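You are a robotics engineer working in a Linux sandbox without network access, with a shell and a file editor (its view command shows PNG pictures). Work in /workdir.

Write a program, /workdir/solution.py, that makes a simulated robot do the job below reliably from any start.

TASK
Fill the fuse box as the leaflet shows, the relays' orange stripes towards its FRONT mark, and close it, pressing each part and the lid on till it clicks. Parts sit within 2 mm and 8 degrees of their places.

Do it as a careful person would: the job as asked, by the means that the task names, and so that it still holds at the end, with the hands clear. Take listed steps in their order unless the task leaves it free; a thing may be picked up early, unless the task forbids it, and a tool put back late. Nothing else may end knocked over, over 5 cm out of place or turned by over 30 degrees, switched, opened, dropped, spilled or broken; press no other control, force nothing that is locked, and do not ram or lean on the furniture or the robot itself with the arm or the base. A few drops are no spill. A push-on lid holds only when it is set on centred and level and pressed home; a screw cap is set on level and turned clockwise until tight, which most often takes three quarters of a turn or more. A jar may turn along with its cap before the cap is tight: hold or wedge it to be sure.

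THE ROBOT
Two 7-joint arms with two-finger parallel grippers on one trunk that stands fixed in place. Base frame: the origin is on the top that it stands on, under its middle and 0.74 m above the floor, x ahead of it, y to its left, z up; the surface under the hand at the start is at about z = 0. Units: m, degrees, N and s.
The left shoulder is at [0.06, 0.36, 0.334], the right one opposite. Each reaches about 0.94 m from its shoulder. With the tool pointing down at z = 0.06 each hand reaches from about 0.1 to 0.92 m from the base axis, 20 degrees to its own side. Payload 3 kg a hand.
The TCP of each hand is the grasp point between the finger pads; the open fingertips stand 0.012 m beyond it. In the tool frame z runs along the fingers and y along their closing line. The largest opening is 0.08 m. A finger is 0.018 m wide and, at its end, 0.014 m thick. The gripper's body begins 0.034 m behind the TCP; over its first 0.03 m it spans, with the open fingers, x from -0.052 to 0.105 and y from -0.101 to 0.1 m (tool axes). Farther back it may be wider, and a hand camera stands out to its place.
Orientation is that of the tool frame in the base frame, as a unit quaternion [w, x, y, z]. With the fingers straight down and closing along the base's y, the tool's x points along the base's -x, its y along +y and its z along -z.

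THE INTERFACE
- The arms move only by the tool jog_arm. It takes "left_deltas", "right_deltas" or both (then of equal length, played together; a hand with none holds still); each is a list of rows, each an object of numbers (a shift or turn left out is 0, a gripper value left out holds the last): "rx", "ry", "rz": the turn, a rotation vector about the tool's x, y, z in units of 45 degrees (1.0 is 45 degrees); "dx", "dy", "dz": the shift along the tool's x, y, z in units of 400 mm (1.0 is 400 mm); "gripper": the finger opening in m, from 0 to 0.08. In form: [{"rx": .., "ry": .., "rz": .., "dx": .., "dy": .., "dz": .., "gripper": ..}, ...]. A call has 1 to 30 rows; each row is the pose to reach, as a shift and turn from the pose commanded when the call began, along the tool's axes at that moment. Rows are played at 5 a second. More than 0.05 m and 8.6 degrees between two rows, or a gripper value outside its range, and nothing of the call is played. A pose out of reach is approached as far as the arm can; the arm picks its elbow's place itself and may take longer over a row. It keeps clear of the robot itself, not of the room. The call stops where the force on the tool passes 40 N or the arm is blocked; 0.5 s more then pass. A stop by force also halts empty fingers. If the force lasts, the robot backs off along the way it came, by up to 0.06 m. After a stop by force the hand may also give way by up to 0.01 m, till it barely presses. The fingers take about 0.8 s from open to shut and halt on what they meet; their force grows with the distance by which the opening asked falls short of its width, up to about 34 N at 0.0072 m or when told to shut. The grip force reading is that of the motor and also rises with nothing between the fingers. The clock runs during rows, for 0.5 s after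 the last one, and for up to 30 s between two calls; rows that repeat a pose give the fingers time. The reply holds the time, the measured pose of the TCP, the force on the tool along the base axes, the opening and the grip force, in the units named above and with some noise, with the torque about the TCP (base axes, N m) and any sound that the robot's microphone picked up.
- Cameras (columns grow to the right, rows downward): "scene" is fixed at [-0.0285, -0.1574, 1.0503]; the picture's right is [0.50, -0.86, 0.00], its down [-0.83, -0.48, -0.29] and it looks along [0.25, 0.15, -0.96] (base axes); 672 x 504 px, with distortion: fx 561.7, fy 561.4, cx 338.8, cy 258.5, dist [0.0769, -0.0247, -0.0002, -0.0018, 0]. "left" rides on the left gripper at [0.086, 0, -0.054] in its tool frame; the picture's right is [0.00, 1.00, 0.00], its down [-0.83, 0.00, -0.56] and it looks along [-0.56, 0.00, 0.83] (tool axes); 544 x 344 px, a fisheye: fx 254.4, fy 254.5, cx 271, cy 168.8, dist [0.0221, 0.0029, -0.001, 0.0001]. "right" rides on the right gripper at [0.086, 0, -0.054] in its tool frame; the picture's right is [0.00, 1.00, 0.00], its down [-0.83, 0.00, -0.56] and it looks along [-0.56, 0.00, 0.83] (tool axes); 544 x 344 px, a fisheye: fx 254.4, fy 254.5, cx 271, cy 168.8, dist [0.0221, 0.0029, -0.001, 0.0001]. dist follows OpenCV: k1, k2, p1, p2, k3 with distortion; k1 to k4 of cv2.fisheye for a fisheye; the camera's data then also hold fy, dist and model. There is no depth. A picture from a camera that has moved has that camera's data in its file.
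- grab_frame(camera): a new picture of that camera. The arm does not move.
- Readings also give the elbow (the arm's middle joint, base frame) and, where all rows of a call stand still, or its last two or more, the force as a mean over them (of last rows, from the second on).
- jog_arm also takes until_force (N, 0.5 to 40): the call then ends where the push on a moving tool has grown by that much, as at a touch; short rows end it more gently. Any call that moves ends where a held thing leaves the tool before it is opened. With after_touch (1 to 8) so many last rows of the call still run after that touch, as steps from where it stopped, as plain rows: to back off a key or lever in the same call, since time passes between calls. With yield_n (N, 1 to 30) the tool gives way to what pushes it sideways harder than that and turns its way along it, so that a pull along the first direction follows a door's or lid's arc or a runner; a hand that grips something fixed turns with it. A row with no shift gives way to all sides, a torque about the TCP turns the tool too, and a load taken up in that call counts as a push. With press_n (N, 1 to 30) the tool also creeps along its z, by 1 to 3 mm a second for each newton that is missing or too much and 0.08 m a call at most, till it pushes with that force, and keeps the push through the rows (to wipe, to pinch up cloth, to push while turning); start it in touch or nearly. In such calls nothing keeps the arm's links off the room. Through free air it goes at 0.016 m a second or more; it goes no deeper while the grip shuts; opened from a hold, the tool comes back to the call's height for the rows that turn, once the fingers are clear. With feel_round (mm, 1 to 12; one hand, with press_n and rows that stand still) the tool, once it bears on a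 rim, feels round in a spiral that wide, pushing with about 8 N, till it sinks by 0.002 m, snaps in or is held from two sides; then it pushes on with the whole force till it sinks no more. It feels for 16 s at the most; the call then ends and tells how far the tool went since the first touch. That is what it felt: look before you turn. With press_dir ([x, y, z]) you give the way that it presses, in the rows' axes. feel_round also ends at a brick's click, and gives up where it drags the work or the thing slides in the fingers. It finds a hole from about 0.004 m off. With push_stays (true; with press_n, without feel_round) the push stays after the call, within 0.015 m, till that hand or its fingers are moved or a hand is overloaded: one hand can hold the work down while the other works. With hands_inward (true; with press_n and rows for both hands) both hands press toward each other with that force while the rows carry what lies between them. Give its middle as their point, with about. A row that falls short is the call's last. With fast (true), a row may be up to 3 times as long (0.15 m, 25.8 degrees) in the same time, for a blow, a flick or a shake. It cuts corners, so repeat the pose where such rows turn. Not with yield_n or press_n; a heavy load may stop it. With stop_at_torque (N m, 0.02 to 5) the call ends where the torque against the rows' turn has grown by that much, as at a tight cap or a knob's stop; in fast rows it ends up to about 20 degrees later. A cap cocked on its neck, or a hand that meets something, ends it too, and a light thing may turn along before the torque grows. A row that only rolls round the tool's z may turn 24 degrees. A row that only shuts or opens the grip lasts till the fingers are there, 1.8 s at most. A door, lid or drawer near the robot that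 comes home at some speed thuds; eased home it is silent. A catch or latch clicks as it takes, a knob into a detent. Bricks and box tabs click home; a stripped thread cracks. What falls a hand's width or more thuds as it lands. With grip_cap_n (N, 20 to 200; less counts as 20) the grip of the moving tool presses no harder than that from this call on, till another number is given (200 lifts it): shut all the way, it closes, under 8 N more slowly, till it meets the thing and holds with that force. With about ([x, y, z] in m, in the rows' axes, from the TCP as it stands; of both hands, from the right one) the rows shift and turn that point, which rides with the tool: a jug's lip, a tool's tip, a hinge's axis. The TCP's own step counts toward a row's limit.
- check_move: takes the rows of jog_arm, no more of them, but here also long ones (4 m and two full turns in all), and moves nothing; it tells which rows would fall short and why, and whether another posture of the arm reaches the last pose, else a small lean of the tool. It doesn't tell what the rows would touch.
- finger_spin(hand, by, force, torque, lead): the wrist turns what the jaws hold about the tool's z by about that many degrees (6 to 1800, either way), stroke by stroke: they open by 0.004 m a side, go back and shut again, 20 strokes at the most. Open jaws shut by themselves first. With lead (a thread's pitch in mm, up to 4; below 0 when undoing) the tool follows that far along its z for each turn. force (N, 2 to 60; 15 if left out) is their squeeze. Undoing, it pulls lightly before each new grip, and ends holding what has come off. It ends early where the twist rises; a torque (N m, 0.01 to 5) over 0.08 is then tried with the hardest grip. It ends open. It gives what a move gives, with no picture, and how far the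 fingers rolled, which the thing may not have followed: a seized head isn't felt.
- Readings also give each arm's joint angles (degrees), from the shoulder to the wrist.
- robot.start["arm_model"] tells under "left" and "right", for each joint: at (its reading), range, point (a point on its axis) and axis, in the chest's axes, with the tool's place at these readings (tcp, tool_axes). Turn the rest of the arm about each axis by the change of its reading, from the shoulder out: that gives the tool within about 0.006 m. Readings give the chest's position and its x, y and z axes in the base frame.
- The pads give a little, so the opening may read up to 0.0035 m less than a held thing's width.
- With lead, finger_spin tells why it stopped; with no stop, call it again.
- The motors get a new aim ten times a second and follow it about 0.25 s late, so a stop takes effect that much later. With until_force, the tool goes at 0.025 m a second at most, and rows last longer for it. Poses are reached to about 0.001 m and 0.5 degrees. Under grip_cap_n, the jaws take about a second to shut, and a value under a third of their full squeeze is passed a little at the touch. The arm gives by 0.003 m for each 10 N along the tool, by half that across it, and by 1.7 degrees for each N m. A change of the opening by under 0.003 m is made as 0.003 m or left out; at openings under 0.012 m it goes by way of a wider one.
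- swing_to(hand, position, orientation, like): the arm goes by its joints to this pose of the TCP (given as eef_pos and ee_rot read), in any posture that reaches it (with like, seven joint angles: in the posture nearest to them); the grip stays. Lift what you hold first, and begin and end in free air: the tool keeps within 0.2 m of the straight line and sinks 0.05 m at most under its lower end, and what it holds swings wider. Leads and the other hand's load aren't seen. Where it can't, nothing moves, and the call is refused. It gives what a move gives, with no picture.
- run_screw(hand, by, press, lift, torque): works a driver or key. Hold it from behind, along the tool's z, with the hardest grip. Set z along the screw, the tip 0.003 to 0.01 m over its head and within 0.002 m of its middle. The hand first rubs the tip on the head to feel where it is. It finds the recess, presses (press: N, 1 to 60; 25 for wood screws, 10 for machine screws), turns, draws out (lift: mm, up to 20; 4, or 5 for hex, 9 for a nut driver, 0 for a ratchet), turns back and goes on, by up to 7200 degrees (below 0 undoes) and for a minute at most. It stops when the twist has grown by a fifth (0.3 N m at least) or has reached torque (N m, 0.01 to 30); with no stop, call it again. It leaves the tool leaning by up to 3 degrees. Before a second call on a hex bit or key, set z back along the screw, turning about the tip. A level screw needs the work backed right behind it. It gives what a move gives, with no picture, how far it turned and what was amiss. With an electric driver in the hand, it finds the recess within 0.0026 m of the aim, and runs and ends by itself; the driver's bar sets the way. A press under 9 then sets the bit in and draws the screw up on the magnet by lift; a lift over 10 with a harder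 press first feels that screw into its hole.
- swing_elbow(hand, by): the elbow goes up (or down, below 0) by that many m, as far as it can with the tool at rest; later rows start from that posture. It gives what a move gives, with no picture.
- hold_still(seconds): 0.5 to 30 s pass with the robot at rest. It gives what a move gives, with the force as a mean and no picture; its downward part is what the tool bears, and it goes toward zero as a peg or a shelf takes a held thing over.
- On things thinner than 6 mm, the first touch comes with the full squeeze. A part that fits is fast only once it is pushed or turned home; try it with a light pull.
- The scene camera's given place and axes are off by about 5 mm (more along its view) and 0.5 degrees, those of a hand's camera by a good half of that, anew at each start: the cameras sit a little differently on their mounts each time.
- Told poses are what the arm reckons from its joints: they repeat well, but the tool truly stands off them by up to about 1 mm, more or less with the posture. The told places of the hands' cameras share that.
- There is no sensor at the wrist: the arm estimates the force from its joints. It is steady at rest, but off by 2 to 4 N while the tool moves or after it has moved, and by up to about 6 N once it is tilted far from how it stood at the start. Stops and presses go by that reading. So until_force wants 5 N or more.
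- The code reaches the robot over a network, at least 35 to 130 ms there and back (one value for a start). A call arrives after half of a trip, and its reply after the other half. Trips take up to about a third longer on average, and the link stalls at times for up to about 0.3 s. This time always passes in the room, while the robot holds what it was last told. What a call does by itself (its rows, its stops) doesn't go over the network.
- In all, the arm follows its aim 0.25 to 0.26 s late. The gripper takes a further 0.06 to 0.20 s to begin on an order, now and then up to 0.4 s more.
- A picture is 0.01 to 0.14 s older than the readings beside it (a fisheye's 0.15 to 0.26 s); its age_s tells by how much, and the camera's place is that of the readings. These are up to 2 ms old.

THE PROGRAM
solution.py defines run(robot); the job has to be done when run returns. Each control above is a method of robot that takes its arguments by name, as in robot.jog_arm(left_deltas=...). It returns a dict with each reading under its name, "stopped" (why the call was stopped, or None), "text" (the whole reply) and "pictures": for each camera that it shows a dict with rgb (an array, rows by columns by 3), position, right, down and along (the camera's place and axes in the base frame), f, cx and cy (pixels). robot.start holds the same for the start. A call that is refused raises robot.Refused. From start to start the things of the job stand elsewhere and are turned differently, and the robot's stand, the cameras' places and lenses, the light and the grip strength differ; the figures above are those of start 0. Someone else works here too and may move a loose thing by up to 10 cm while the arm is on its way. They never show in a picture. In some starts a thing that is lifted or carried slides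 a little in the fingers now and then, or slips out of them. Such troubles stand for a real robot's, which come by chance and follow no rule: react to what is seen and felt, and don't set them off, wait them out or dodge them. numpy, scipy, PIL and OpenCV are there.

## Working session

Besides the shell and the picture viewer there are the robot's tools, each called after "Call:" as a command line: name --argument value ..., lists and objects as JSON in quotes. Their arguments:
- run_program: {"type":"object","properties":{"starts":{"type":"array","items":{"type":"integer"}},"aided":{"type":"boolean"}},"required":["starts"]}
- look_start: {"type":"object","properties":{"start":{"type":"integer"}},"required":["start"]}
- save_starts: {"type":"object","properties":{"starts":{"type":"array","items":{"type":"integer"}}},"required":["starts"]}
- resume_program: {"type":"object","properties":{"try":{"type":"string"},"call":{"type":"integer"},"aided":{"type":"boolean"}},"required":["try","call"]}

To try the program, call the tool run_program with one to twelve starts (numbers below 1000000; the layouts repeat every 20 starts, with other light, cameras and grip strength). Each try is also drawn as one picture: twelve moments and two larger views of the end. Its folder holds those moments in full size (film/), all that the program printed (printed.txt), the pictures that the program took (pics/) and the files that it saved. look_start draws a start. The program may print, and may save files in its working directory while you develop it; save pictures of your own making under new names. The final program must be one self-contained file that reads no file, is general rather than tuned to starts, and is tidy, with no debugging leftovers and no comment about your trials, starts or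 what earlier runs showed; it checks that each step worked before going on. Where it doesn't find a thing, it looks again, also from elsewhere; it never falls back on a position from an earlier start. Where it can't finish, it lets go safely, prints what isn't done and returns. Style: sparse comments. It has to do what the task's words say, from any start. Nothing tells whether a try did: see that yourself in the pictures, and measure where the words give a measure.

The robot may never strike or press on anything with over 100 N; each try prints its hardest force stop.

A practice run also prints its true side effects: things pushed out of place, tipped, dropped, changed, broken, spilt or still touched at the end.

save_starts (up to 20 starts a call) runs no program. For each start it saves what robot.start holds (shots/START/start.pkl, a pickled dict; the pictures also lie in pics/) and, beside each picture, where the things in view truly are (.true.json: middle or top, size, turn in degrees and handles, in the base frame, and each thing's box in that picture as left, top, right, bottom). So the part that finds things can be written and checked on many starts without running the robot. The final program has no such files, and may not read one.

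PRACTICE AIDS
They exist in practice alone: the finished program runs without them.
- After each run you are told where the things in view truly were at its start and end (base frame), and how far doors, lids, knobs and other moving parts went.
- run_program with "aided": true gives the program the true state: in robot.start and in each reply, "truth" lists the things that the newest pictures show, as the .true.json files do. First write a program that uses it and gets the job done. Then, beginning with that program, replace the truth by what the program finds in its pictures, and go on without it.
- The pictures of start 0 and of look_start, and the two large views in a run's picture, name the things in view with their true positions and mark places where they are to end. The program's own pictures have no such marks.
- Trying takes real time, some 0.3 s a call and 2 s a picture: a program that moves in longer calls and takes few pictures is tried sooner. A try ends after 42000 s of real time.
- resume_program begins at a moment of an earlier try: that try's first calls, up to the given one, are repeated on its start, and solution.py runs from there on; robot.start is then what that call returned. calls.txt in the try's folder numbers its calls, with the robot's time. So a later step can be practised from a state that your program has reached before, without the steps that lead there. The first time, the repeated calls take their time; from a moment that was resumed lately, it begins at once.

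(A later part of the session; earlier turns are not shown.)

View /workdir/runs/042_start382/film.png

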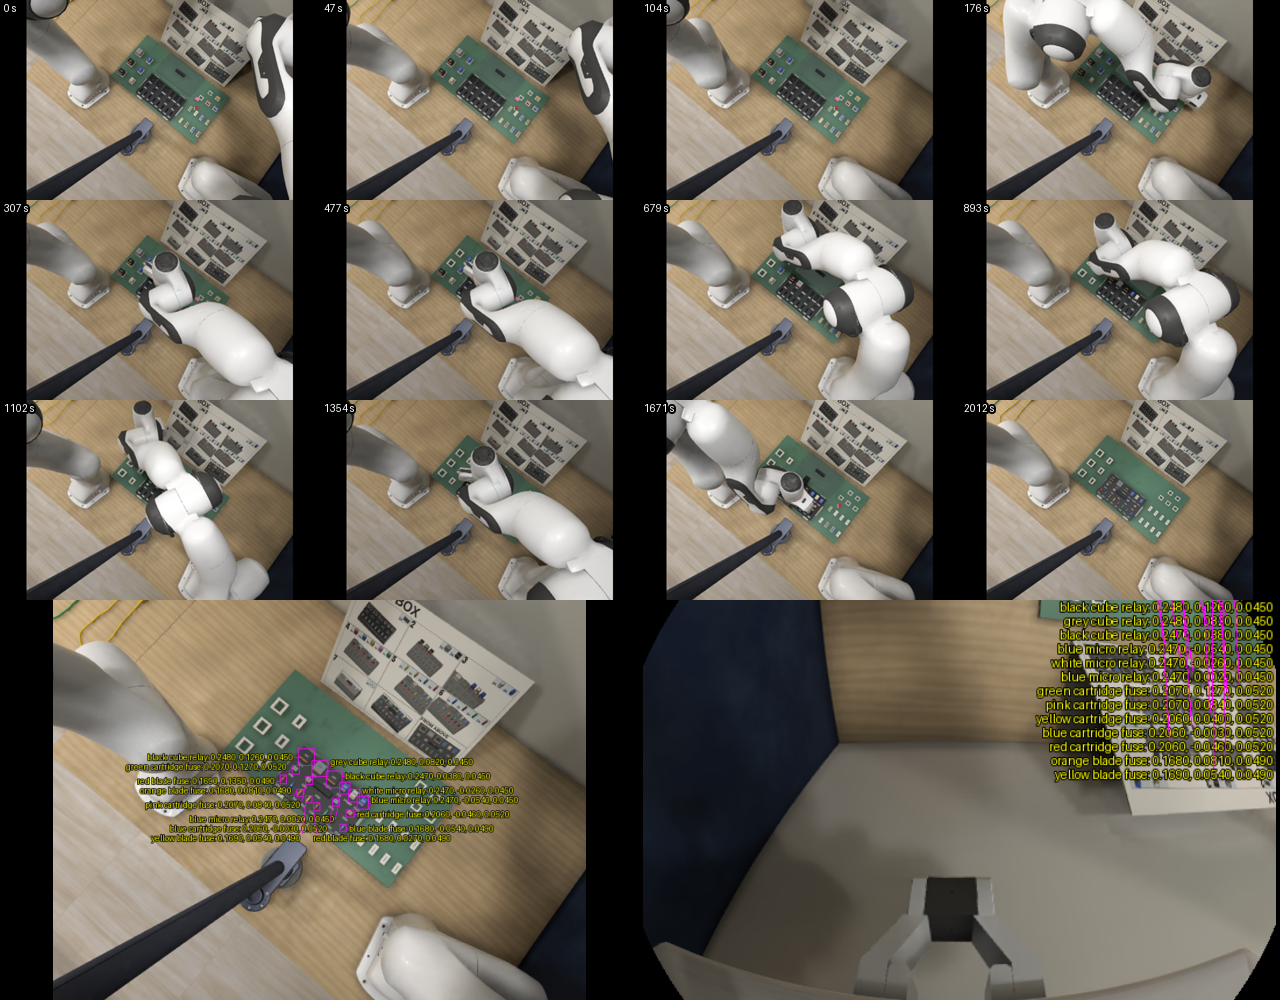

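```bash
cd /workdir; f=runs/042_start382/log.txt; n=$(grep -n "SETBACK the black cube relay is not" $f | head -1 | cut -d: -f1); sed -n "$((n-16)),$((n+125))p" $f | cut -c1-165
```

```text
  218 445s r jog2 p[247.6  82.7  86.5] r[ 0.3  0.1 90.1] F[1 0 0] w0.0 J[ 74  16  -7 141   6  23 -27]  
  219 447s r jog8 p[247.7  82.8  79.3] r[ 0.3  0.1 90.1] F[ 0 -2  7] w0.0 J[ 74  17  -6 141   6  22 -28]  
  220 449s r jog6 p[247.5  83.1  75.4] r[ 0.3 -0.1 90. ] F[-1 -6 28] w0.0 J[ 74  18  -6 141   6  21 -27]  ['heard: snap']
RESULT grey cube relay right f3.8 t-0.1* e-0.1 HOME
  221 450s r jog2 p[246.9  82.5  87.3] r[ 0.4  0.1 90.2] F[ 1 -1 -1] w0.0 J[ 74  16  -6 141   5  23 -27]  
CHECK 7 advance black cube relay call 221
PLAN black cube relay aside right 3.0
  223 461s r jog18 p[222.5 275.8  96.7] r[ 46.8  -0.4 173.7] F[ 1 -1  0] w36.1 J[  49   45   24   93   14   57 -120]  
  224 462s r jog2 p[221.9 275.1 100.3] r[ 46.4   0.2 173.7] F[ 1  0 -1] w36.1 J[  50   45   24   93   13   57 -120]  
  225 464s r jog6 p[221.8 275.4  68.9] r[ 46.4   0.4 173.7] F[ 2 -1  1] w36.1 J[  50   48   23   92   13   55 -120]  
  226 view 33
  227 466s r jog2 p[200.  274.6  81.6] r[ 46.4   0.2 173.7] F[2 0 1] w36.1 J[  52   45   23   95   14   54 -120]  
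  228 467s r jog3 p[193.5 274.8  70.2] r[ 46.4   0.4 173.7] F[2 0 2] w36.1 J[  52   46   23   95   14   53 -119]  
  229 view 34
first -0.14
measure black cube relay flat q0.02 rough [-0.1  1.3 -0. ] [-0.  -0.  -3.8] fine [-0.9  0.2 -0. ] [ 0.  -0.  -1.3]
SETBACK the black cube relay is not where it was seen
  230 469s r jog5 p[208.5 274.4  96.3] r[ 46.4   0.2 173.7] F[0 0 0] w36.1 J[  51   44   24   94   14   56 -119]  
  231 470s r jog2 p[208.7 274.4  99.2] r[ 46.4   0.2 173.6] F[ 0  0 -1] w36.1 J[  50   44   24   94   14   56 -119]  
  233 477s r jog30 p[226.9  40.5 179.2] r[ 0.3  0.3 -0.1] F[ 0 -1  1] w80.2 J[ 72  -4  -5 150   0  34  67]  
  234 478s r jog1 p[226.8  40.5 179. ] r[0.2 0.3 0. ] F[ 0 -1  1] w80.2 J[ 72  -4  -5 150   0  34  67]  
  235 view 35
box 19 [ 0.06 -0.17  0.07] [0.64 0.09 0.07]
board [(268, array([-0.02,  0.07, -0.02])), (269, array([-0.02,  0.07, -0.02]))]
CHECK 8 search black cube relay call 235
  237 485s r jog22 p[202.6 232.  119.4] r[  0.1   0.  120. ] F[ 2 -2  1] w80.2 J[ 70  28   7 114  -5  38 -40]  
  238 view 36
  240 489s r jog13 p[227.7 275.2 119.5] r[  -0.5   -0.  -179.9] F[ 0 -2  0] w80.2 J[ 58  36  18 102 -15  44 -96]  
  241 view 37
measure black cube relay  q0.44 rough [ 0.1 -0.9 -1.7] [ 0.9 -0.4 -0.5] fine [-0.3  0.  -0.3] [-1.2 -0.3  0.8]
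find black cube relay 2 [1463] (array([-15.43, 234.57,  30.98]), array([ 0.99, -0.1 ,  0.05]), array([-0.06, -0.02,  1.  ]))
CHECK 9 advance black cube relay call 241
PLAN black cube relay aside right 5.3
  243 522s r jog9 p[220.4 271.   94.2] r[ 40.4  -3.7 170.1] F[ 2 -1  2] w36.1 J[  44   44   30   99    8   48 -112]  
  244 523s r jog2 p[220.3 271.4  72.5] r[ 41.   -3.9 170. ] F[1 0 2] w36.1 J[  44   46   30   98    7   47 -113]  
  245 view 38
  246 524s r jog2 p[198.1 273.4  83.9] r[ 41.   -3.9 170. ] F[2 0 1] w36.1 J[  45   45   31  100    8   46 -111]  
  247 526s r jog3 p[192.  274.2  73.1] r[ 41.   -3.9 170. ] F[ 2 -1  3] w36.1 J[  46   46   30  100    7   45 -111]  
  248 view 39
first 0.14
measure black cube relay  q0.30 rough [ 0.7 -0.7 -1.3] [-2.9  0.3 -1.5] fine [1.  0.2 0.1] [-1.   2.5  5.3]
  249 528s r jog3 p[185.9 274.4  59. ] r[ 42.5  -2.  174.9] F[1 0 2] w36.1 J[  47   48   30   98    5   47 -114]  
  250 530s r jog11 p[178.8 275.3  44.7] r[ 42.5  -2.  174.9] F[1 0 1] w36.1 J[  47   50   30   98    5   45 -114]  
  251 532s r jog2 p[178.8 275.3  44.8] r[ 42.5  -2.  174.9] F[1 0 1] w28.1 J[  47   50   30   98    5   45 -114]  
held [17.12 -0.    6.49] [ -0.   -59.61  -0.  ]
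  252 534s r jog9 p[178.5 275.1  56.9] r[ 42.5  -2.  174.9] F[ 1  0 -1] w28.1 J[  47   48   31   98    5   46 -113]  
  253 536s r jog6 p[178.5 275.1 104.7] r[ 42.5  -2.  174.9] F[ 1 -1 -1] w28.1 J[  45   43   33  100    6   50 -112]  
  254 537s r swi0 p[178.8 274.9 105.2] r[ 42.3  -2.  174.9] F[ 1 -1  0] w28.1 J[  51   41   26  100   13   50 -116]  
  256 541s r jog17 p[356.1 251.7 103.2] r[-25.4 -23.1 -93.1] F[ 0 -2  1] w28.1 J[  56   65   22   51  -26   98 -189]  
  257 543s r jog7 p[355.7 251.8  51.3] r[-25.4 -23.1 -93.1] F[ 0 -2  1] w28.1 J[  57   70   21   49  -27   94 -189]  
  258 545s r jog15 p[356.  251.9  43.5] r[-25.5 -23.1 -93.1] F[ 0 -3  2] w28.1 J[  57   71   21   48  -27   94 -189] stopped in row 8 (right hand): the force on the 
  259 547s r jog7 p[355.3 252.   61.2] r[-25.4 -22.7 -93.1] F[ 0 -2  0] w35.0 J[  56   68   22   50  -27   95 -189]  
CHECK 10 advance black cube relay call 259
PLAN black cube relay pass right 1.9
  260 552s r jog6 p[355.5 251.8 100.1] r[-25.4 -22.7 -93.1] F[ 1 -3  0] w35.0 J[  56   65   22   52  -26   97 -189]  
  262 559s r jog30 p[358.6 283.4  96.9] r[ 11.5 -12.7  83.8] F[ 2 -1  0] w35.0 J[ 64  40   1 101  11  25 -29]  
  263 560s r jog1 p[358.5 283.4  96.8] r[ 11.5 -12.6  83.9] F[ 2 -1  0] w35.0 J[ 64  40   1 101  11  25 -29]  
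  264 view 40
  265 562s r jog6 p[353.5 230.6  82.9] r[ 11.5 -12.7  84. ] F[1 1 1] w35.0 J[ 61  35   3 113  12  18 -33]  
  266 564s r jog3 p[353.8 234.7  67. ] r[ 11.5 -12.6  83.9] F[1 0 1] w35.0 J[ 61  38   3 111  12  17 -33]  
  267 view 41
first 0.35
measure black cube relay flat q0.35 rough [0.4 3.7 0. ] [-0.  0.  2.] fine [0.5 3.1 0. ] [-0.   0.   0.4]
  268 566s r jog4 p[355.1 241.6  52.2] r[ 11.3 -12.7  83.9] F[ 1 -1  2] w35.0 J[ 61  41   3 109  12  16 -33]  
  269 569s r jog11 p[355.5 246.4  36.1] r[ 11.5 -12.6  83.9] F[ 1 -1  2] w35.0 J[ 61  43   3 107  12  16 -32]  
  270 570s r jog2 p[355.4 246.5  36.2] r[ 11.4 -12.6  84.4] F[ 1 -1  2] w28.1 J[ 61  43   4 107  12  16 -33]  
held [-15.92   0.    15.39] [143.25  -0.   109.  ]
  271 572s r jog9 p[354.9 246.1  48.2] r[ 11.5 -12.5  84.4] F[ 0 -1 -1] w28.1 J[ 61  42   4 108  12  17 -33]  
CHECK 11 hand_over call 271
  272 574s r jog6 p[355.2 246.  100.5] r[ 11.5 -12.2  83.9] F[ 2 -1 -2] w28.1 J[ 63  35   1 109  13  22 -32]  
  274 578s r jog18 p[ 411.3 -113.9  308.1] r[ 78.6 -28.1  65.3] F[3 2 0] w28.1 J[  14   -5   -6  145   73   88 -109]  
  275 579s r jog2 p[ 411.3 -112.   310.7] r[ 78.6 -28.   65.3] F[ 4  1 -1] w28.1 J[  14   -6   -6  145   73   88 -109]  
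  277 586s l jog28 p[424.5  77.7 403.2] r[ -36.9  -43.9 -150.6] F[ 1 -1  1] w35.7 J[  52  -18  -27  131   35   72 -146]  
  278 588s r jog7 p[378.1 -19.4 290.1] r[ 78.6 -28.1  65.3] F[3 1 1] w28.1 J[  22   -4    2  146   86   78 -110]  
  279 590s l jog7 p[351.6  23.1 371.4] r[ -36.9  -43.9 -150.4] F[ 2 -1  2] w35.7 J[  56  -23  -19  141   39   60 -142]  
  280 view 42
  281 592s l jog6 p[392.3  22.5 330.3] r[ -36.9  -43.9 -150.4] F[ 1 -2  0] w35.7 J[  56  -14  -22  138   43   60 -150]  
  282 view 43
measure black cube relay  q-0.04 rough [ 6.6 -4.4 -1.1] [-0.7 -1.7 -5.8] fine [ 7.1 -3.5  1.4] [ 2.1 -2.5 -3.7]
  283 594s l jog4 p[386.9  13.7 318.3] r[ -36.9  -44.1 -150.4] F[ 2 -1  1] w35.7 J[  57  -12  -22  138   45   58 -151]  
  284 597s l jog11 p[381.9   4.4 306.3] r[ -36.7  -44.1 -150.4] F[ 2 -1  2] w36.1 J[  58  -11  -21  139   47   56 -152]  
  285 599s l jog2 p[382.    4.5 306.5] r[ -36.7  -44.1 -150.4] F[ 2 -2  2] w0.0 J[  58  -11  -21  139   47   56 -152]  
  286 600s l jog2 p[382.    4.6 306.6] r[ -36.7  -44.1 -150.4] F[ 1 -2  2] w36.1 J[  58  -11  -21  139   47   56 -152]  
SETBACK the fingers did not close on the black cube relay
  287 602s r jog5 p[387.9 -47.1 296.3] r[ 78.6 -28.1  65.3] F[4 2 0] w28.1 J[  19   -5    0  146   82   81 -110]  
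  288 604s l jog5 p[391.3  21.5 329. ] r[ -36.7  -44.1 -150.4] F[ 2 -2  0] w36.1 J[  56  -14  -22  138   43   59 -150]  
  290 607s l jog12 p[462.  121.2 359.9] r[ -28.5  -17.1 -103. ] F[ 0 -1  0] w36.1 J[ 42 -16 -20 133  26  64 -95]  
  291 608s l swi0 p[462.  121.2 359.9] r[ -28.5  -17.1 -103. ] F[ 0 -1  1] w36.1 J[ 42 -16 -20 133  26  64 -95]  
  292 612s l jog20 p[518.3 360.  428.2] r[-0.1 -0.1  0.2] F[ 0 -2  0] w36.1 J[ 16 -19 -14 124  -5  74   4]  
  294 618s r jog21 p[376.7 219.5 101.1] r[  7.8 -14.1  59.4] F[ 1 -1  0] w28.1 J[ 64  33  -3 114   2  18   0]  
  295 620s r jog7 p[376.9 220.1  48.5] r[  7.9 -14.1  59.5] F[1 0 0] w28.1 J[ 64  40  -2 112   3  13   0]  
  296 623s r jog15 p[376.1 220.   36.1] r[  7.9 -14.1  59.5] F[1 0 2] w28.1 J[ 64  42  -2 111   2  12   0] stopped in row 12 (right hand): the force on the tool chan
  297 625s r jog7 p[376.8 219.6  54.1] r[  8.3 -14.   59.4] F[ 1  0 -1] w35.0 J[ 63  39  -2 112   2  13   0]  
  298 627s r jog6 p[376.8 219.8  90.5] r[  8.3 -14.   59.4] F[-1 -1 -2] w35.0 J[ 63  34  -2 114   2  17   0]  
  300 630s r jog13 p[226.7  39.4 179.6] r[0.2 0.  0.2] F[ 2 -1 -1] w79.8 J[ 77  -4 -10 150  -1  34  68]  
  301 view 44
box 19 [-0.36  0.1   0.2 ] [0.3  0.12 0.2 ]
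board [(279, array([-0.18,  0.02, -0.01])), (279, array([-0.17,  0.02, -0.01]))]
CHECK 12 search black cube relay call 301
  303 635s r jog12 p[381.1 224.5 119.5] r[0.  0.1 0.3] F[ 0 -1  2] w79.8 J[ 70  36 -10 100   8  45  56]  
  304 view 45
  306 640s r jog17 p[381.4 225.  119.5] r[ 0.3  0.3 90. ] F[ 1 -1  0] w79.8 J[ 55  36   6 100  -5  45 -26]  
  307 view 46
  309 645s r jog17 p[381.6 225.2 119.4] r[  -0.2    0.2 -179.8] F[ 1 -1  1] w79.8 J[  40   39   24   99  -20   47 -107]  
  310 view 47
  311 646s r swi0 p[381.3 225.2 119.5] r[  -0.4    0.2 -179.8] F[1 0 0] w79.8 J[  49   37   14  100  -12   45 -112]  
  313 650s r jog14 p[431.4  15.3 229.2] r[ -3.6   1.6 116.4] F[ 0 -1  0] w79.8 J[ 42   5   4 129  -5  47 -67]  
  314 653s r jog14 p[ 482.4 -193.8  339.4] r[-3.   1.1 51.4] F[ 0 -1  0] w79.8 J[ 30 -16  -8 135  -6  62 -26]  
  315 654s r jog2 p[ 479.4 -192.2  341. ] r[-3.3  0.5 51.4] F[ 0 -2  0] w79.8 J[ 30 -17  -7 135  -6  62 -25]  
  316 657s r jog12 p[ 518.8 -360.5  429.8] r[ 0.2 -0.2  0.1] F[1 1 0] w79.8 J[ 15 -19 -14 124  -4  74   4]  
  318 661s l jog17 p[379.4 224.8 118.3] r[  0.   -0.1 -89.8] F[1 0 1] w80.2 J[ 34  -6 -12 166  -4  20 -64]  
  319 view 48
measure black cube relay  q0.27 rough [-4.5 -2.1  1.8] [-3.  -0.2  4.5] fine [-2.5 -3.5  5.5] [ 0.4  1.  -0.2]
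find black cube relay 4 [4939] (array([172.02, 180.18,  48.  ]), array([-0.,  0.,  1.]), array([ 0.5 ,  0.87, -0.  ]))
CHECK 13 advance black cube relay call 319
PLAN black cube relay fit right 0.9
  321 668s l jog9 p[466.7 256.3 208. ] r[  0.   -0.1 -57.2] F[ 0 -1  0] w80.2 J[ 26 -11 -12 151  -3  39 -40]  
  322 671s l jog13 p[518.2 360.1 428.6] r[-0.1 -0.3  0.2] F[-1 -1 -1] w80.2 J[ 16 -19 -14 124  -5  74   4]  
  324 677s r jog26 p[330.3 248.5  95.9] r[ -0.3  -0.2 150. ] F[ 1 -2  1] w35.7 J[ 52  39  15 100 -14  43 -75]  
  325 view 49
  326 679s r jog6 p[378.2 220.5  96.3] r[ -0.3  -0.2 149.9] F[-1 -1  0] w35.7 J[ 48  38  15 101 -14  42 -80]  
  327 680s r jog3 p[377.9 220.7  83.6] r[ -0.3  -0.2 149.9] F[ 0 -1  2] w35.7 J[ 48  40  15 101 -15  41 -80]  
  328 view 50
first 0.48
measure black cube relay flat q0.56 rough [ 0.8  0.2 -0. ] [ 0.  -0.  -0.9] fine [-0.1  0.5 -0. ] [-0.   0.  -0.6]
stripe [0.58 0.11 0.02 0.16]
  329 683s r jog4 p[377.6 221.5  67.2] r[ -0.3  -0.2 149.4] F[0 0 2] w35.7 J[ 48  42  14 100 -15  40 -79]  
  330 685s r jog11 p[377.7 221.4  50.9] r[ -0.3  -0.2 149.4] F[ 0 -1  1] w35.7 J[ 49  44  14 100 -16  38 -78]  
  331 687s r jog2 p[377.7 221.5  51. ] r[ -0.3  -0.2 149.4] F[ 0 -1  2] w27.4 J[ 49  44  14 100 -16  38 -78]  
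held [-0.2   0.    3.43] [-0.15 -0.15 90.  ]
  332 689s r jog9 p[378.1 221.3  63.7] r[ -0.3  -0.2 149.4] F[ 1 -1 -1] w27.4 J[ 49  42  13 100 -14  39 -79]  
CHECK 14 insert call 332
  333 691s r jog6 p[377.8 221.2 115.1] r[ -0.3  -0.2 149.4] F[-1  0 -1] w27.4 J[ 48  36  15 101 -13  44 -80]  
  335 694s r jog13 p[247.5  39.2 114.4] r[-0.3  0.1 89.9] F[ 1 -1  1] w27.4 J[ 54   7  10 149  -4  24 -22]  
  336 695s r jog2 p[247.6  39.3  97.1] r[-0.3 -0.1 89.9] F[ 0 -2  1] w27.4 J[ 54  10  10 148  -5  22 -21]  
  337 view 51
insert black cube relay right labels 29 [ 0.07 -0.14  0.11] [ 0.55 -0.05  0.11] [-0.07 -0.01  0.05]
slide 0.0
  338 697s r jog2 p[247.5  39.5  91.8] r[-0.3 -0.1 89.9] F[ 0 -2  2] w27.4 J[ 54  11   9 148  -6  21 -21]  
  339 700s r jog14 p[247.4  38.9  75.2] r[-0.3 -0.1 89.9] F[ 1 -1  3] w27.4 J[ 55  14   9 148  -7  18 -20]  
  340 702s r jog7 p[247.7  39.   74.1] r[-0.3  0.1 89.9] F[ 0 -2  8] w27.4 J[ 55  14   9 148  -7  18 -20]  
offer (0, 0) 8.1
```

```bash
cd /workdir; cat src/c_parts.py
```

```text
# ---------------------------------------------------------------- colours

# Hue in degrees, least and most saturation.
TINTS = {"neutral": (90, 0, 0.02), "board": (172, 0.06, 0.09), "wood": (68, 0.07, 0.1),
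         "pink": (10, 0.11, 0.3), "red": (34, 0.2, 1), "amber": (57, 0.16, 1),
         "yellow": (81, 0.19, 1), "green": (160, 0.19, 1), "blue": (249, 0.14, 1)}
LIGHT = ("neutral", "grey", "white", "label")
AMBER = ("amber", "orange", "brown", "brass")
LOOKALIKES = {**dict.fromkeys(LIGHT, LIGHT + ("black", "box")), **dict.fromkeys(AMBER, AMBER),
              **dict.fromkeys(("grey", "white"), LIGHT + ("black",)), "black": ("black", "box")}


def white_balance(views, kit):
    """The gains that take out a camera's colour cast, judged by the board on both sides of the box."""
    board = kit @ grid(range(-70, 215, 6), np.r_[-265:-125:6, 125:265:6], [BOARD_TOP]).reshape(-1, 3)
    box = [solid.placed(kit) for solid in BOX]
    seen = np.concatenate([sample(view.rgb, view.project(board[None]))[0, view.sees(board, box)] for view in views]) + 4
    return (0.29, 0.39, 0.32) / np.median(seen / seen.sum(1, keepdims=True), 0)


def colour_maps(rgb, on_board, on_box):
    """For each colour, how much each pixel speaks for it, from -1 to 1."""
    def gap(chroma, name):
        hue, least, most = TINTS[name]
        turned = chroma * np.complex64(np.exp(-1j * np.radians(hue)))
        return np.abs(turned - np.clip(turned.real, least, most)) + (on_board & (name == "wood"))

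    smooth = cv2.GaussianBlur(rgb, (0, 0), 0.7) + 4
    red, green, blue = np.moveaxis(smooth, -1, 0)
    chroma = 0.707 * (red - green) + 0.408j * (red + green - 2 * blue)
    total, value = smooth.sum(-1), smooth.max(-1)
    board, wood = (gap(chroma / total, name) < 0.03 for name in ("board", "wood"))
    ground = np.float32((board | wood) & (value > 0.5 * np.median(value))) + 1e-6
    lit = ground * value / (1 + 0.4 * wood)
    light = (cv2.blur(lit, (71, 71)) + 0.05 * lit.sum() / ground.sum()) / (cv2.blur(ground, (71, 71)) + 0.05)
    # Glare adds white but takes no colour away, so bright pixels are not scaled down.
    chroma /= np.where(on_board, np.minimum(total, 2.8 * light), total)
    gaps = {name: gap(chroma, name) for name in TINTS}
    best, second = np.partition(list(gaps.values()), 1, axis=0)[:2]
    maps = {name: np.tanh((np.where(g > best, best, second) - g) / 0.025) for name, g in gaps.items()}

    if on_box.any():
        sheen = np.where(on_box, value, np.median(value[on_box])).clip(0, 255).astype(np.uint8)
        light = np.where(on_box, 3.6 * cv2.medianBlur(sheen, 101), light)

    def brighter(share):
        return np.tanh(np.log(value / light / share) / 0.25)

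    maps["black"] = np.maximum(np.minimum(maps["neutral"], -brighter(0.7)),
                               np.minimum(np.maximum(maps["neutral"], maps["board"]), -brighter(0.35)))
    maps["grey"] = maps["white"] = np.minimum(maps["neutral"], brighter(0.4))
    maps["brown"] = np.minimum(maps["amber"], -brighter(1.4))
    maps["orange"] = np.minimum(maps["amber"], np.maximum(brighter(0.8), 0.4))
    maps["label"] = np.maximum(maps["neutral"], np.minimum(maps["board"], 0))
    maps["brass"] = np.maximum(np.maximum(maps["amber"], maps["yellow"]), -0.25)
    return {name: m.astype(np.float32) for name, m in maps.items()}


class Sight:
    """A view together with the known things that hide parts in it or look like them."""

    def __init__(self, view, things):
        self.view, self.maps = view, {}
        self.depth = np.full(view.grey.shape, 2000, np.float32)
        self.shows = np.full(view.grey.shape, -1)
        self.things = list(things) + view.hand
        rays = view.all_rays
        for index, solid in enumerate(self.things):
            way, radius = solid.pose.p - view.pose.p, norm(solid.half)
            cone = np.sqrt(way @ way - radius ** 2) if way @ way > radius ** 2 else -np.inf
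            near = np.nonzero(rays @ way > cone)
            depth = solid.entry(view.pose.p, rays[near])
            front = depth < self.depth[near]
            near = near[0][front], near[1][front]
            self.depth[near], self.shows[near] = depth[front], index
        self.depth[~view.covers(view.all_pixels)] = 0
        on_board = self.showing(lambda colour: colour not in ("wood", None))
        on_box = self.showing(lambda colour: colour == "box")
        self.colours = colour_maps(view.rgb, cv2.erode(on_board, np.ones((5, 5))) > 0, on_box > 0)

    def showing(self, test):
        return np.array([test(thing.colour) for thing in self.things] + [False], np.uint8)[self.shows]

    def evidence(self, colour):
        """Where a known thing explains the colour, it says nothing for a part."""
        if colour not in self.maps:
            alike = self.showing(lambda other: other is None or other in LOOKALIKES.get(colour, [colour]))
            self.maps[colour] = np.minimum(self.colours[colour], 1 - cv2.dilate(alike, np.ones((3, 3))))
        return self.maps[colour]

    def look_up(self, points):
        pixels = self.view.project(points).astype(np.float32)
        depth = cv2.remap(self.depth, pixels[..., 0], pixels[..., 1], cv2.INTER_NEAREST)
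        return pixels, norm(points - self.view.pose.p) < depth + 1.5


# ---------------------------------------------------------------- the parts
# Part frame: origin in the middle of the top face, z out of it, a relay's stripe towards -x.

class Kind:
    """A shape: body, pins and the mark on its top.

    The fingers take it bite deep. Less than entry above its place, it is inside its socket.
    """

    def __init__(self, name, size, bite, entry, mark, pins=()):
        self.name, self.size, self.bite, self.entry = name, np.array(size, float), bite, entry
        self.body = Solid.standing(0, 0, *size[:2], -size[2], 0)
        self.pins = [Solid.standing(x, 0, length, width, -size[2] - depth, -size[2], colour)
                     for x, length, width, depth, colour in pins]
        self.corners = np.concatenate([solid.corners() for solid in [self.body] + self.pins])
        self.height = -self.corners[:, 2].min()
        self.mark = Solid.standing(mark[0], 0, *mark[1:3], -0.01, 0.01, mark[3])
        self.keyed = mark[0] != 0
        body, mark = self.body.dots(np.cbrt(self.size.prod()) / 8), self.mark.dots(1.2)
        self.skins = [(None, body[self.mark.distance(body[:, :3]) > 0.5])]
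        if self.mark.colour:
            self.skins.append((self.mark.colour, mark[mark[:, 5] > 0] * (1, 1, 1, 1, 1, 1, 2)))
        self.skins += [(pin.colour, pin.dots(pin.half[0] / 3)) for pin in self.pins]


CUBE = Kind("cube relay", (28, 28, 25), 9, 10, (-10.8, 3.4, 24.5, "amber"), [(0, 20, 20, 11, "brass")])
MICRO = Kind("micro relay", (22, 15, 25), 9, 10, (-7.8, 3, 11, "amber"), [(0, 16, 10, 11, "brass")])
CARTRIDGE = Kind("cartridge fuse", (12, 14, 22), 8, 7.5, (0, 7.5, 11.5, "label"))
BLADE = Kind("blade fuse", (19, 5, 12), 6, 7, (0, 6, 4, None), [(x, 5.2, 0.8, 7, "neutral") for x in (-4.6, 4.6)])
# The lid's handle is its body; the clear shell says nothing in a picture.
LID = Kind("lid", (14, 56, 15), 10.5, 2.5, (0, 1, 1, None), [(0, 129, 223, 25, "white")])
LID.skins = LID.skins[:1]

# The holders on the board: the kind that each takes, its outside, and the height of its floor.
HOLDERS = [(kind, Solid.standing(*spot, length, width, BOARD_TOP, top, "white"), floor)
           for kind, length, width, top, floor, spots in (
               (CUBE, 37, 37, 24.5, 13, product((-28, 42, 112), [235])),
               (MICRO, 29, 26.5, 24.5, 13, product((-28, 42, 112), [168])),
               (CARTRIDGE, 22.5, 24.5, 17, 12, ((127, -160), (127, -205), (127, -250), (177, -182), (177, -228))),
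               (BLADE, 28, 14, 20.3, 13.5, product((-28, 47), (-152, -188, -224, -260))))
           for spot in spots]
FITTINGS = CRADLE + [holder for _, holder, _ in HOLDERS]


class Part:
    """A part, its place in the box's frame, and where it was last seen in the kit's frame."""

    def __init__(self, kind, colour, place):
        self.kind, self.colour, self.place = kind, colour, Pose(place)
        self.name, self.depth = f"{colour} {kind.name}", BOX_TOP + kind.height - place[2]
        self.pose, self.home, self.tried = None, False, []
        self.places = [self.place @ Pose(R=turn(Z, yaw)) for yaw in (0, 180)[:2 - kind.keyed]]

    def solids(self, pose):
        return [self.kind.body.placed(pose, self.colour)] + [pin.placed(pose) for pin in self.kind.pins]

    def rate(self, p, R, sights, thin=1, marks=True):
        return agreement(self.kind, self.colour, p, R, sights, thin, marks)[0]

    def quality(self, pose, sights):
        """From -1 to 1, how well the pictures bear out this pose."""
        score, area = agreement(self.kind, self.colour, pose.p[None], pose.R[None], sights)
        return score[0] / (area[0] + 150)

    def right_way_round(self, pose, sights):
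        """The pose turned about its z so that the stripe is where the pictures show it."""
        yaws = range(0, 360, 90 if self.kind is CUBE else 180 if self.kind.keyed else 360)
        poses = [pose @ Pose(R=turn(Z, yaw)) for yaw in yaws]
        scores = [self.quality(turned, sights) + 0.02 * (turned is poses[0]) for turned in poses]
        if len(poses) > 1: print("stripe", np.array(scores))
        return poses[np.argmax(scores)]

    def snap(self, pose, sights, leeway):
        kind = self.kind
        marked = [kind.mark] * bool(kind.mark.colour) + kind.pins * (not kind.keyed)
        ways = (np.array(leeway[:3]) > 0.5) * (sights[-1].view.pose.R.T[:2] @ pose.R)
        starts = [pose] + [pose @ Pose(step * way / norm(way)) for way in ways for step in (-1.2, 1.2)]
        return max((snap([kind.body] + marked, start, sights, leeway) for start in starts), key=lambda f: f[0])[1]

    def fit(self, pose, sights, floors, spread, thin=1, marks=True):
        def rate(p, R):
            corners = self.kind.corners @ R.transpose(0, 2, 1) + p[:, None]
            sunk = floor_under(corners.mean(1), floors) - corners[..., 2].min(1)
            return self.rate(p, R, sights, thin, marks) - 40 * np.maximum(sunk, 0) ** 2

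        return climb(rate, pose, spread, self.kind.body.pose.p)


def leaflet_plan():
    """The parts in the leaflet's order; each row runs from the left to the right."""
    rows = ((CUBE, "black grey black", 41.5, (86.2, 42.2, -1.8), 63),
            (MICRO, "blue white blue", 41.5, (-37.8, -65.8, -93.8), 63),
            (CARTRIDGE, "green pink yellow blue red", 0.4, (86.4, 43.2, 0, -43.2, -86.4), 63),
            (BLADE, "red blue orange yellow red green brown blue", -37.5, np.arange(94.5, -95, -27), 58),
            (LID, "black", 0, [0], 83.5))
    return [Part(kind, colour, (x, y, top))
            for kind, colours, x, ys, top in rows for colour, y in zip(colours.split(), ys)]


def agreement(kind, colour, p, R, sights, thin=1, marks=True):
    """For many poses: the picture area for the part less that against it, and their sum."""
    score, area = np.zeros((2, len(p)))
    for sight in sights:
        eye = np.einsum("bi,bij->bj", sight.view.pose.p - p, R)
        for shade, dots in kind.skins[:None if marks else 1]:
            dots = dots[::thin]
            rays = eye[:, None] - dots[:, :3]
            reach = norm(rays)
            weight = np.maximum((rays * dots[:, 3:6]).sum(-1), 0) * dots[:, 6] * thin * 250 ** 2 / reach ** 3
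            if shade and dots[0, 2] < -1:
                weight *= np.isinf(kind.body.entry(dots[:, :3], rays))
            pixels, visible = sight.look_up(dots[:, :3] @ R.transpose(0, 2, 1) + p[:, None])
            weight *= visible
            evidence = weight * sample(sight.evidence(shade or colour), pixels)
            score += evidence.sum(1)
            area += np.abs(evidence).sum(1)
    return score, area


def climb(rate, pose, spread, centre, rounds=7):
    """Random search for the best-rated pose near a given one."""
    rng, mean, spread = np.random.default_rng(0), np.zeros(6), np.array(spread, float)
    for _ in range(rounds):
        moves = mean + spread * rng.normal(size=(70, 6))
        moves[0] = mean
        R = turn(moves[:, 3:], 1) @ pose.R
        p = pose @ centre + moves[:, :3] - R @ centre
        scores = rate(p, R)
        elite = moves[np.argsort(-scores)[:10]]
        mean, spread = elite.mean(0), 0.45 * spread + 0.55 * elite.std(0)
    best = scores.argmax()
    return scores[best], Pose(p[best], R[best])


def outline(body, view):
    """Points on the visible edges of a cuboid, in its own frame, and the edges' directions."""
    eye, points, ways = body.pose.inv @ view.pose.p, [np.zeros((0, 3))], [np.zeros((0, 3))]
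    for way in np.eye(3):
        for corner in grid(*[(0,) if along else (-1, 1) for along in way]).reshape(-1, 3):
            if np.any(eye * corner > body.half) and (body.half[2] > 0.1 or corner[2] > 0):
                ends = view.project(body.pose @ ((corner + [way, -way]) * body.half))
                count = int(min(norm(ends[0] - ends[1]) / 5, 12))
                shares = (np.arange(count) + 0.5) / max(count, 1) * 1.7 - 0.85
                points.append((corner + shares[:, None] * way) * body.half)
                ways.append(np.tile(way, (count, 1)))
    return np.concatenate(points), np.concatenate(ways)


def find_edges(view, points, ways, reach):
    """The nearest strong edge across each point: its pixel, its normal and its weight."""
    pixels = view.project(points)
    along = view.project(points + 0.1 * ways) - pixels
    along /= norm(along)[:, None]
    across, steps = along[:, ::-1] * (1, -1), np.arange(-reach - 1, reach + 1.01, 0.25)
    strip = (pixels[:, None, None] + steps[:, None, None] * across[:, None, None]
             + np.arange(-2, 3)[:, None] * along[:, None, None])
    light = (sample(view.rgb, strip, cv2.INTER_CUBIC).mean(2).clip(0) + 6) ** 1.6
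    profile = light / (3 * light.mean(1, keepdims=True) ** 0.7)
    slope, steps = norm(profile[:, 6:] - profile[:, :-6]), steps[4:-4]
    before, here, after = slope[:, :-2], slope[:, 1:-1], slope[:, 2:]
    strength = (here > before) * (here >= after) * here * np.exp(-(steps / reach) ** 2)
    shifts = steps + 0.125 * (before - after) / np.minimum(before - 2 * here + after, -1e-6)
    shift = np.clip(shifts[np.arange(len(points)), strength.argmax(1)], -reach, reach)
    return pixels + shift[:, None] * across, across, np.minimum(strength.max(1), 1)


def snap(solids, pose, sights, leeway):
    """Refine a pose by laying the edges of its cuboids on those in the pictures; gives a score too."""
    move = np.zeros(6)
    for reach in (3, 2, 1.5):
        edges, now = [], pose.nudged(move)
        for sight, solid in product(sights, solids):
            points, ways = outline(solid.placed(now), sight.view)
            if len(points):
                points = solid.pose @ points
                visible = sight.look_up((now @ points)[None])[1][0]
                if solid is not solids[0]:
                    rays = now.inv @ sight.view.pose.p - points
                    visible &= np.isinf(solids[0].entry(points + 0.002 * rays, rays))
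                pixels, across, weight = find_edges(sight.view, now @ points, ways @ now.R.T, reach)
                edges.append((sight.view, points, pixels, across * (weight * visible)[:, None]))

        def misses(v):
            at = pose.nudged(v)
            return np.concatenate([((view.project(at @ points) - pixels) * across).sum(1)
                                   for view, points, pixels, across in edges])

        for _ in range(4):
            off = misses(move)
            slopes = np.array([misses(move + 0.01 * step) - off for step in np.eye(6)]) / 0.01
            trust, stiff = 1 / (0.25 + (2 * off / reach) ** 2), 1 / np.square(leeway)
            move -= np.linalg.solve(slopes * trust @ slopes.T + np.diag(stiff), slopes * trust @ off + stiff * move)
    weights = np.concatenate([norm(across) for *_, across in edges])
    return weights @ np.exp(-(misses(move) / (weights + 1e-9)) ** 2), pose.nudged(move)


# ---------------------------------------------------------------- searching

def floor_under(points, floors):
    """The height of the highest of the level solids under each point."""
    tops = [np.where(np.all(np.abs(s.pose.inv @ points)[..., :2] < s.half[:2], -1), s.pose.p[2] + s.half[2], 0)
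            for s in floors]
    return np.max(tops, 0)


def laid_flat(kind, pose, floors):
    """The nearest pose in which the part lies flat on the floor under it."""
    up, middle = pose.R[2], pose @ kind.body.pose.p
    axis = np.sign(up) * (np.abs(up) == np.abs(up).max())
    R = Rotation.align_vectors([Z], [pose.R @ axis])[0].as_matrix() @ pose.R
    flat = Pose(middle - R @ kind.body.pose.p, R)
    return flat + Z * (floor_under(middle, floors) - (flat @ kind.corners)[:, 2].min())


def likely_spots(part, sights, floors, middle, reach):
    """Where several pictures agree on the part's colour."""
    plan = middle * (1, 1, 0) + grid(*[np.arange(-r, r + 1, 2) for r in reach], [0])[:, :, 0]
    plan[..., 2] = floor_under(plan, floors)
    kind, layers = part.kind, []
    for height in (kind.size.min() / 2, kind.height - kind.size[2] / 2):
        total, count = np.zeros((2,) + plan.shape[:2])
        for sight in sights:
            pixels, visible = sight.look_up(plan + height * Z)
            weight = visible * (200 / norm(plan - sight.view.pose.p)) ** 2
            total += weight * sample(sight.evidence(part.colour), pixels)
            count += weight
        layers.append(cv2.GaussianBlur(np.maximum(total / (count + 0.7), 0), (0, 0), kind.size.mean() / 8))
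    votes, spots = np.max(layers, 0), []
    while len(spots) < 4 and votes.max() > 0.1:
        spots.append(plan.reshape(-1, 3)[votes.argmax()])
        votes[norm(plan[..., :2] - spots[-1][:2]) < kind.size.max()] = 0
    return spots


def nearest(sights, point, count=6):
    seeing = [sight for sight in sights if sight.view.sees(point[None])[0]]
    return sorted(seeing, key=lambda sight: norm(sight.view.pose.p - point))[:count]


def resting_poses(part, sights, floors, spot):
    """Scored poses of the part at rest near a spot, the best first: the shape decides, then the marks."""
    kind, found = part.kind, []
    offsets = np.arange(-2, 3) * kind.size.max() / 7
    trials = grid(offsets, offsets, [0, 6, 12.5], np.arange(0, 180, 15)).reshape(-1, 4)
    for attitude in (np.eye(3), turn(X, 180), turn(X, 90), turn(Y, 90)):
        R = turn(trials[:, 3:] * Z, 1) @ attitude
        p = (spot + trials[:, :3] - R @ kind.body.pose.p) * (1, 1, 0)
        p[:, 2] = floor_under(p + R @ kind.body.pose.p, floors) + trials[:, 2] - (kind.corners @ attitude[2]).min()
        best = part.rate(p, R, sights, 6, marks=False).argmax()
        found.append(part.fit(Pose(p[best], R[best]), sights, floors, (2, 2, 1.5, 3, 3, 7), 3, marks=False))
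    return lookalikes(part, max(found, key=lambda f: f[0])[1], sights, floors)


def lookalikes(part, pose, sights, floors):
    """Scored poses that fill about the same space as this one, the best first."""
    kind, centre, found = part.kind, part.kind.body.pose, []
    for R in Rotation.create_group("O").as_matrix().round():
        twin = not kind.keyed and R[:, 0] @ (4, 2, 1) < 0
        if not twin and np.abs(np.abs(R) @ kind.size - kind.size).max() < 3.5:
            found.append(pose @ centre @ Pose(R=R) @ centre.inv)
    scores = part.rate(np.array([f.p for f in found]), np.array([f.R for f in found]), sights)
    found = [part.fit(found[i], sights, floors, (2, 2, 1.2, 2, 2, 3), 2) for i in np.argsort(-scores)[:6]]
    return sorted(found, key=lambda f: -f[0])
```

```bash
cd /workdir; f=runs/042_start382/log.txt; n=$(grep -n "SETBACK no free way" $f | head -1 | cut -d: -f1); sed -n "$((n-14)),$((n+75))p" $f | cut -c1-165; grep -n "SETBACK\|^PLAN" $f | tail -32
```

```text
  377 762s r jog6 p[177.6 196.5  97.5] r[ 11.7  11.9 -89.6] F[ 1 -3  0] w30.0 J[  34   31   38  129  -48   17 -158]  
  378 763s r jog3 p[176.9 199.6  84.6] r[ 11.7  11.9 -89.6] F[ 1 -2  0] w30.0 J[  36   33   36  128  -51   16 -157]  
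  379 view 56
first 0.28
measure white micro relay flat q0.48 rough [-0.1 -0.3  0. ] [-0.  -0.  -4.2] fine [ 0.1 -0.1  0. ] [-0.   0.   0.1]
stripe [ 0.5  -0.53]
  380 765s r jog3 p[177.3 203.4  68.9] r[ 11.7  11.9 -89.6] F[ 0 -2  1] w30.0 J[  39   35   33  126  -53   15 -155]  
  381 768s r jog11 p[177.5 208.   53.5] r[ 11.7  11.9 -89.6] F[ 0 -1  1] w30.0 J[  42   37   30  124  -54   14 -154]  
  382 769s r jog2 p[177.5 208.   53.6] r[ 11.7  11.9 -89.6] F[ 0 -1  1] w21.7 J[  42   37   30  124  -54   14 -154]  
held [-1.    0.    4.91] [ 11.8  -11.8  -89.44]
  383 772s r jog9 p[177.2 207.6  65.8] r[ 11.7  11.9 -89.6] F[ 1  0 -1] w21.7 J[  40   36   32  125  -52   15 -155]  
CHECK 18 insert call 383
  384 773s r jog6 p[177.5 207.7 116.3] r[ 11.7  11.9 -89.6] F[ 1  0 -1] w21.7 J[  33   30   41  128  -45   19 -161]  
  385 775s r swi0 p[177.2 207.7 116.1] r[ 11.7  11.9 -89.6] F[ 1  0 -1] w21.7 J[  52   24   23  131  -20   14 -179]  
SETBACK no free way for the right hand
  386 776s r jog5 p[177.8 199.5 145.4] r[ 11.7  11.9 -89.6] F[ 0  1 -1] w21.7 J[  48   19   28  133  -16   16 -182]  
SETBACK no free way for the right hand
  387 779s r jog5 p[177.9 192.  174.1] r[ 11.7  11.9 -89.6] F[ 0  0 -1] w21.7 J[  44   14   33  134  -11   19 -185]  
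SETBACK no free way for the right hand
  388 781s r jog5 p[177.5 184.3 203.1] r[ 11.7  11.9 -89.6] F[0 0 0] w21.7 J[  40    9   37  136   -4   23 -190]  
SETBACK no free way for the right hand
  389 784s r jog5 p[177.6 177.3 232.4] r[ 11.7  11.9 -89.6] F[ 2 -1 -1] w21.7 J[  38    4   39  136    3   26 -195]  
  391 787s r jog12 p[380.1 275.3 116.7] r[  15.8    9.1 -118.8] F[ 0 -1  0] w21.7 J[  54   39   10  101  -15   26 -167]  
  392 789s r jog7 p[380.1 275.7  65.1] r[  15.8    9.1 -118.8] F[ 0 -1  2] w21.7 J[  54   45    9   99  -17   22 -166]  
  393 793s r jog15 p[380.6 275.5  52.2] r[  15.8    9.1 -118.8] F[ 1 -1  1] w21.7 J[  54   46    9   98  -17   21 -165] stopped in row 13 (right hand): the force on 
  394 795s r jog7 p[380.6 275.2  69.8] r[  15.8    9.2 -119.3] F[ 1 -1  0] w28.9 J[  54   44    9   99  -17   23 -165]  
  395 796s r jog2 p[379.8 275.5  90.3] r[  15.8    9.2 -119.3] F[ 1  0 -1] w28.9 J[  53   42   10  100  -17   24 -165]  
  397 802s r jog30 p[254.1  94.8 174.9] r[ 0.5 -3.3 46.3] F[1 0 0] w80.2 J[ 90   5 -23 140   0  33  21]  
  398 805s r jog9 p[226.   40.5 179.5] r[-0.2  0.  -0.1] F[1 0 0] w80.2 J[ 89  -4 -22 149  -3  35  70]  
  399 view 57
box 19 [0.32 0.14 0.1 ] [ 1.1  -0.06  0.1 ]
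board [(282, array([ 0.27, -0.47, -0.01])), (282, array([ 0.26, -0.47, -0.01]))]
CHECK 19 search white micro relay call 399
  401 810s r jog13 p[381.4 275.1 118.6] r[-0.1  0.3  0.2] F[ 0 -2  0] w80.2 J[ 77  45 -18  86  16  52  54]  
  402 view 58
  404 815s r jog17 p[381.3 275.2 118.8] r[ 0.1  0.1 90. ] F[ 0 -2  0] w80.2 J[ 66  43  -3  87   3  50 -29]  
  405 view 59
  407 819s r jog17 p[380.7 275.1 118.4] r[  0.2  -0.2 179.9] F[ 1 -1  1] w80.2 J[  53   44   13   87  -12   51 -110]  
  408 view 60
  410 823s r jog14 p[431.1  48.8 229.7] r[ -3.6   1.5 116.5] F[ 1  0 -1] w80.2 J[ 46   8   3 124  -5  48 -65]  
  411 827s r jog14 p[ 481.8 -178.   340.7] r[-3.1  0.8 51.7] F[-1  0 -1] w80.2 J[ 34 -15  -9 134  -6  62 -24]  
  412 830s r jog12 p[ 521.3 -359.7  429.3] r[0.1 0.2 0.3] F[0 0 0] w80.2 J[ 18 -19 -16 123  -5  75   4]  
  414 834s l jog17 p[380.7 274.3 119.4] r[ -0.1  -0.1 -89.8] F[0 1 0] w80.2 J[ 30  -9 -18 168  -7  20 -70]  
  415 view 61
measure white micro relay  q0.76 rough [ 0.7  0.9 -0.9] [0.4 0.2 0.1] fine [ 0.2  1.1 -1.3] [-0.8 -0.1  0.3]
CHECK 20 advance white micro relay call 415
PLAN white micro relay fit right 0.9
  417 838s l jog9 p[466.8 299.4 208.8] r[  0.5   0.5 -57.1] F[-1  0  0] w80.2 J[ 24 -12 -16 152  -6  40 -44]  
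  418 841s l jog13 p[518.9 359.7 429.6] r[-0.1 -0.1  0.3] F[ 1  0 -1] w80.2 J[ 16 -19 -14 124  -4  74   4]  
  420 847s r jog26 p[408.4 323.6  95.1] r[-0.1  0.4 60.4] F[ 1 -2 -1] w30.0 J[ 55  58  13  64 -12  59   8]  
  421 view 62
  422 850s r jog6 p[381.  276.4  95.4] r[-0.1  0.4 60.4] F[1 0 0] w30.0 J[ 53  47  13  86 -12  50  10]  
  423 851s r jog3 p[381.3 275.6  83.1] r[-0.1  0.4 60.4] F[ 1 -1  1] w30.0 J[ 53  48  13  86 -13  48  10]  
  424 view 63
first 0.66
measure white micro relay flat q0.70 rough [-0.2 -0.1 -0. ] [-0.   0.   1.6] fine [-0.1  0.6 -0. ] [-0.   0.   0.3]
stripe [0.72 0.32]
  425 853s r jog4 p[380.7 276.4  66.5] r[-0.1  0.4 60.4] F[ 1 -1  1] w30.0 J[ 53  50  13  85 -13  47  10]  
  426 856s r jog11 p[380.8 276.8  51. ] r[-0.1  0.4 60.4] F[ 0 -2  1] w30.0 J[ 53  51  12  84 -13  46  10]  
  427 857s r jog2 p[380.8 276.9  51. ] r[-0.1  0.4 60.9] F[ 0 -2  0] w21.7 J[ 53  51  12  84 -14  46  10]  
held [ 0.56 -0.    3.41] [-0.28 -0.28 90.  ]
  428 860s r jog9 p[380.7 276.7  62.7] r[-0.1  0.4 60.9] F[ 0 -2 -1] w21.7 J[ 53  50  13  85 -13  47  10]  
CHECK 21 insert call 428
  429 861s r jog6 p[380.9 276.4 113.7] r[-0.1  0.4 60.9] F[ 0 -1 -3] w21.7 J[ 52  45  14  86 -12  51   9]  
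  431 865s r jog14 p[249.  -24.7 114.9] r[-0.1  0.5 90.3] F[0 0 0] w21.7 J[ 36   0  25 159   0  22 -30]  
  432 866s r jog2 p[248.5 -25.2  97.2] r[-0.1  0.5 90.3] F[ 0 -1  0] w21.7 J[ 35   4  24 159  -5  18 -26]  
  433 view 64
insert white micro relay right labels 24 [ 0.12 -0.02  0.22] [0.95 0.39 0.22] [-0.09 -0.02  0.04]
slide 0.4
  434 868s r jog2 p[248.6 -25.   91.8] r[-0.1  0.5 90.3] F[ 0 -1  0] w21.7 J[ 35   5  24 158  -6  18 -25]  
  435 871s r jog14 p[248.3 -24.8  76.4] r[-0.1  0.5 90.3] F[-2 -1  8] w21.7 J[ 36   8  21 158 -12  15 -21]  
offer (0, 0) 10.4
  436 873s r jog6 p[248.2 -24.6  76.2] r[-0.1  0.3 90.3] F[-3 -4 23] w21.7 J[ 37   8  21 158 -12  15 -21]  
pressed 10.2 False
  437 876s r jog15 p[248.2 -24.6  70.7] r[ 0.1  0.5 90.3] F[-1 -1 14] w21.7 J[ 37  10  20 158 -13  14 -20]  
  438 878s r jog4 p[248.2 -24.5  70.3] r[ 0.1  0.5 90.3] F[-2 -2 20] w21.7 J[ 37  10  20 158 -14  14 -20]  
  439 880s r jog7 p[249.1 -24.7  88.2] r[-0.1  0.5 90. ] F[ 1 -1 -1] w28.9 J[ 35   6  24 158  -8  17 -24]  
  440 881s r jog2 p[249.1 -24.7  88.1] r[-0.1  0.5 90. ] F[ 1 -1 -1] w0.0 J[ 35   6  24 158  -8  17 -24]  
  441 882s r jog2 p[249.1 -24.7  88.1] r[-0.1  0.5 90. ] F[ 1 -1 -1] w0.0 J[ 35   6  24 158  -8  17 -24]  
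  442 884s r jog9 p[248.8 -25.3  79.2] r[-0.1  0.5 90.2] F[ 0 -2  5] w0.0 J[ 36   8  22 158 -11  16 -22]  
  443 886s r jog6 p[248.6 -25.8  75.5] r[-0.1  0.1 90.2] F[-1 -4 26] w0.0 J[ 36   9  21 158 -13  14 -20]  ['heard: snap']
RESULT white micro relay right f3.7 t0.0* e0.0 HOME
  444 887s r jog2 p[248.7 -25.6  90.2] r[-0.1  0.5 90. ] F[ 0 -2  0] w0.0 J[ 34   5  24 158  -7  17 -24]  
CHECK 22 advance blue micro relay call 444
PLAN blue micro relay fit right 1.0
  446 891s r jog13 p[318.1 263.   98.4] r[ 0.1  0.1 90. ] F[ 0 -2  0] w30.0 J[ 51  41  19  97 -17  45 -12]  
  447 view 65
  448 893s r jog6 p[318.3 207.8  98.2] r[ 0.1  0.1 90. ] F[ 0  0 -1] w30.0 J[ 47  34  20 110 -17  39 -14]  
  449 894s r jog3 p[318.1 207.9  85.1] r[ 0.1  0.1 90. ] F[ 0 -2  1] w30.0 J[ 47  35  19 110 -18  38 -13]  
  450 view 66
261:PLAN black cube relay pass right 1.9
291:SETBACK the fingers did not close on the black cube relay
323:PLAN black cube relay fit right 0.9
360:PLAN blue micro relay fit right 1.7
395:PLAN white micro relay fit right 2.4
413:SETBACK no free way for the right hand
415:SETBACK no free way for the right hand
417:SETBACK no free way for the right hand
419:SETBACK no free way for the right hand
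445:PLAN white micro relay fit right 0.9
483:PLAN blue micro relay fit right 1.0
499:SETBACK a part slipped out of the fingers
520:PLAN blue micro relay fit right 1.5
554:PLAN green cartridge fuse fit right 1.0
588:PLAN pink cartridge fuse pass left 2.2
657:PLAN yellow cartridge fuse fit right 1.4
692:PLAN blue cartridge fuse fit left 1.1
735:PLAN red cartridge fuse fit left 1.1
756:SETBACK the box is not where it was
786:PLAN red cartridge fuse fit right 1.3
806:SETBACK a part slipped out of the fingers
829:PLAN red cartridge fuse fit left 1.5
864:PLAN red blade fuse fit left 3.0
898:PLAN blue blade fuse fit right 2.4
941:PLAN orange blade fuse fit right 3.5
990:PLAN yellow blade fuse fit left 2.2
1031:PLAN red blade fuse aside left 6.0
1053:PLAN red blade fuse pass left 4.2
1122:PLAN green blade fuse fit left 1.5
1167:PLAN brown blade fuse fit left 2.3
1202:PLAN blue blade fuse fit left 2.3
1239:PLAN black lid fit right 1.6
```

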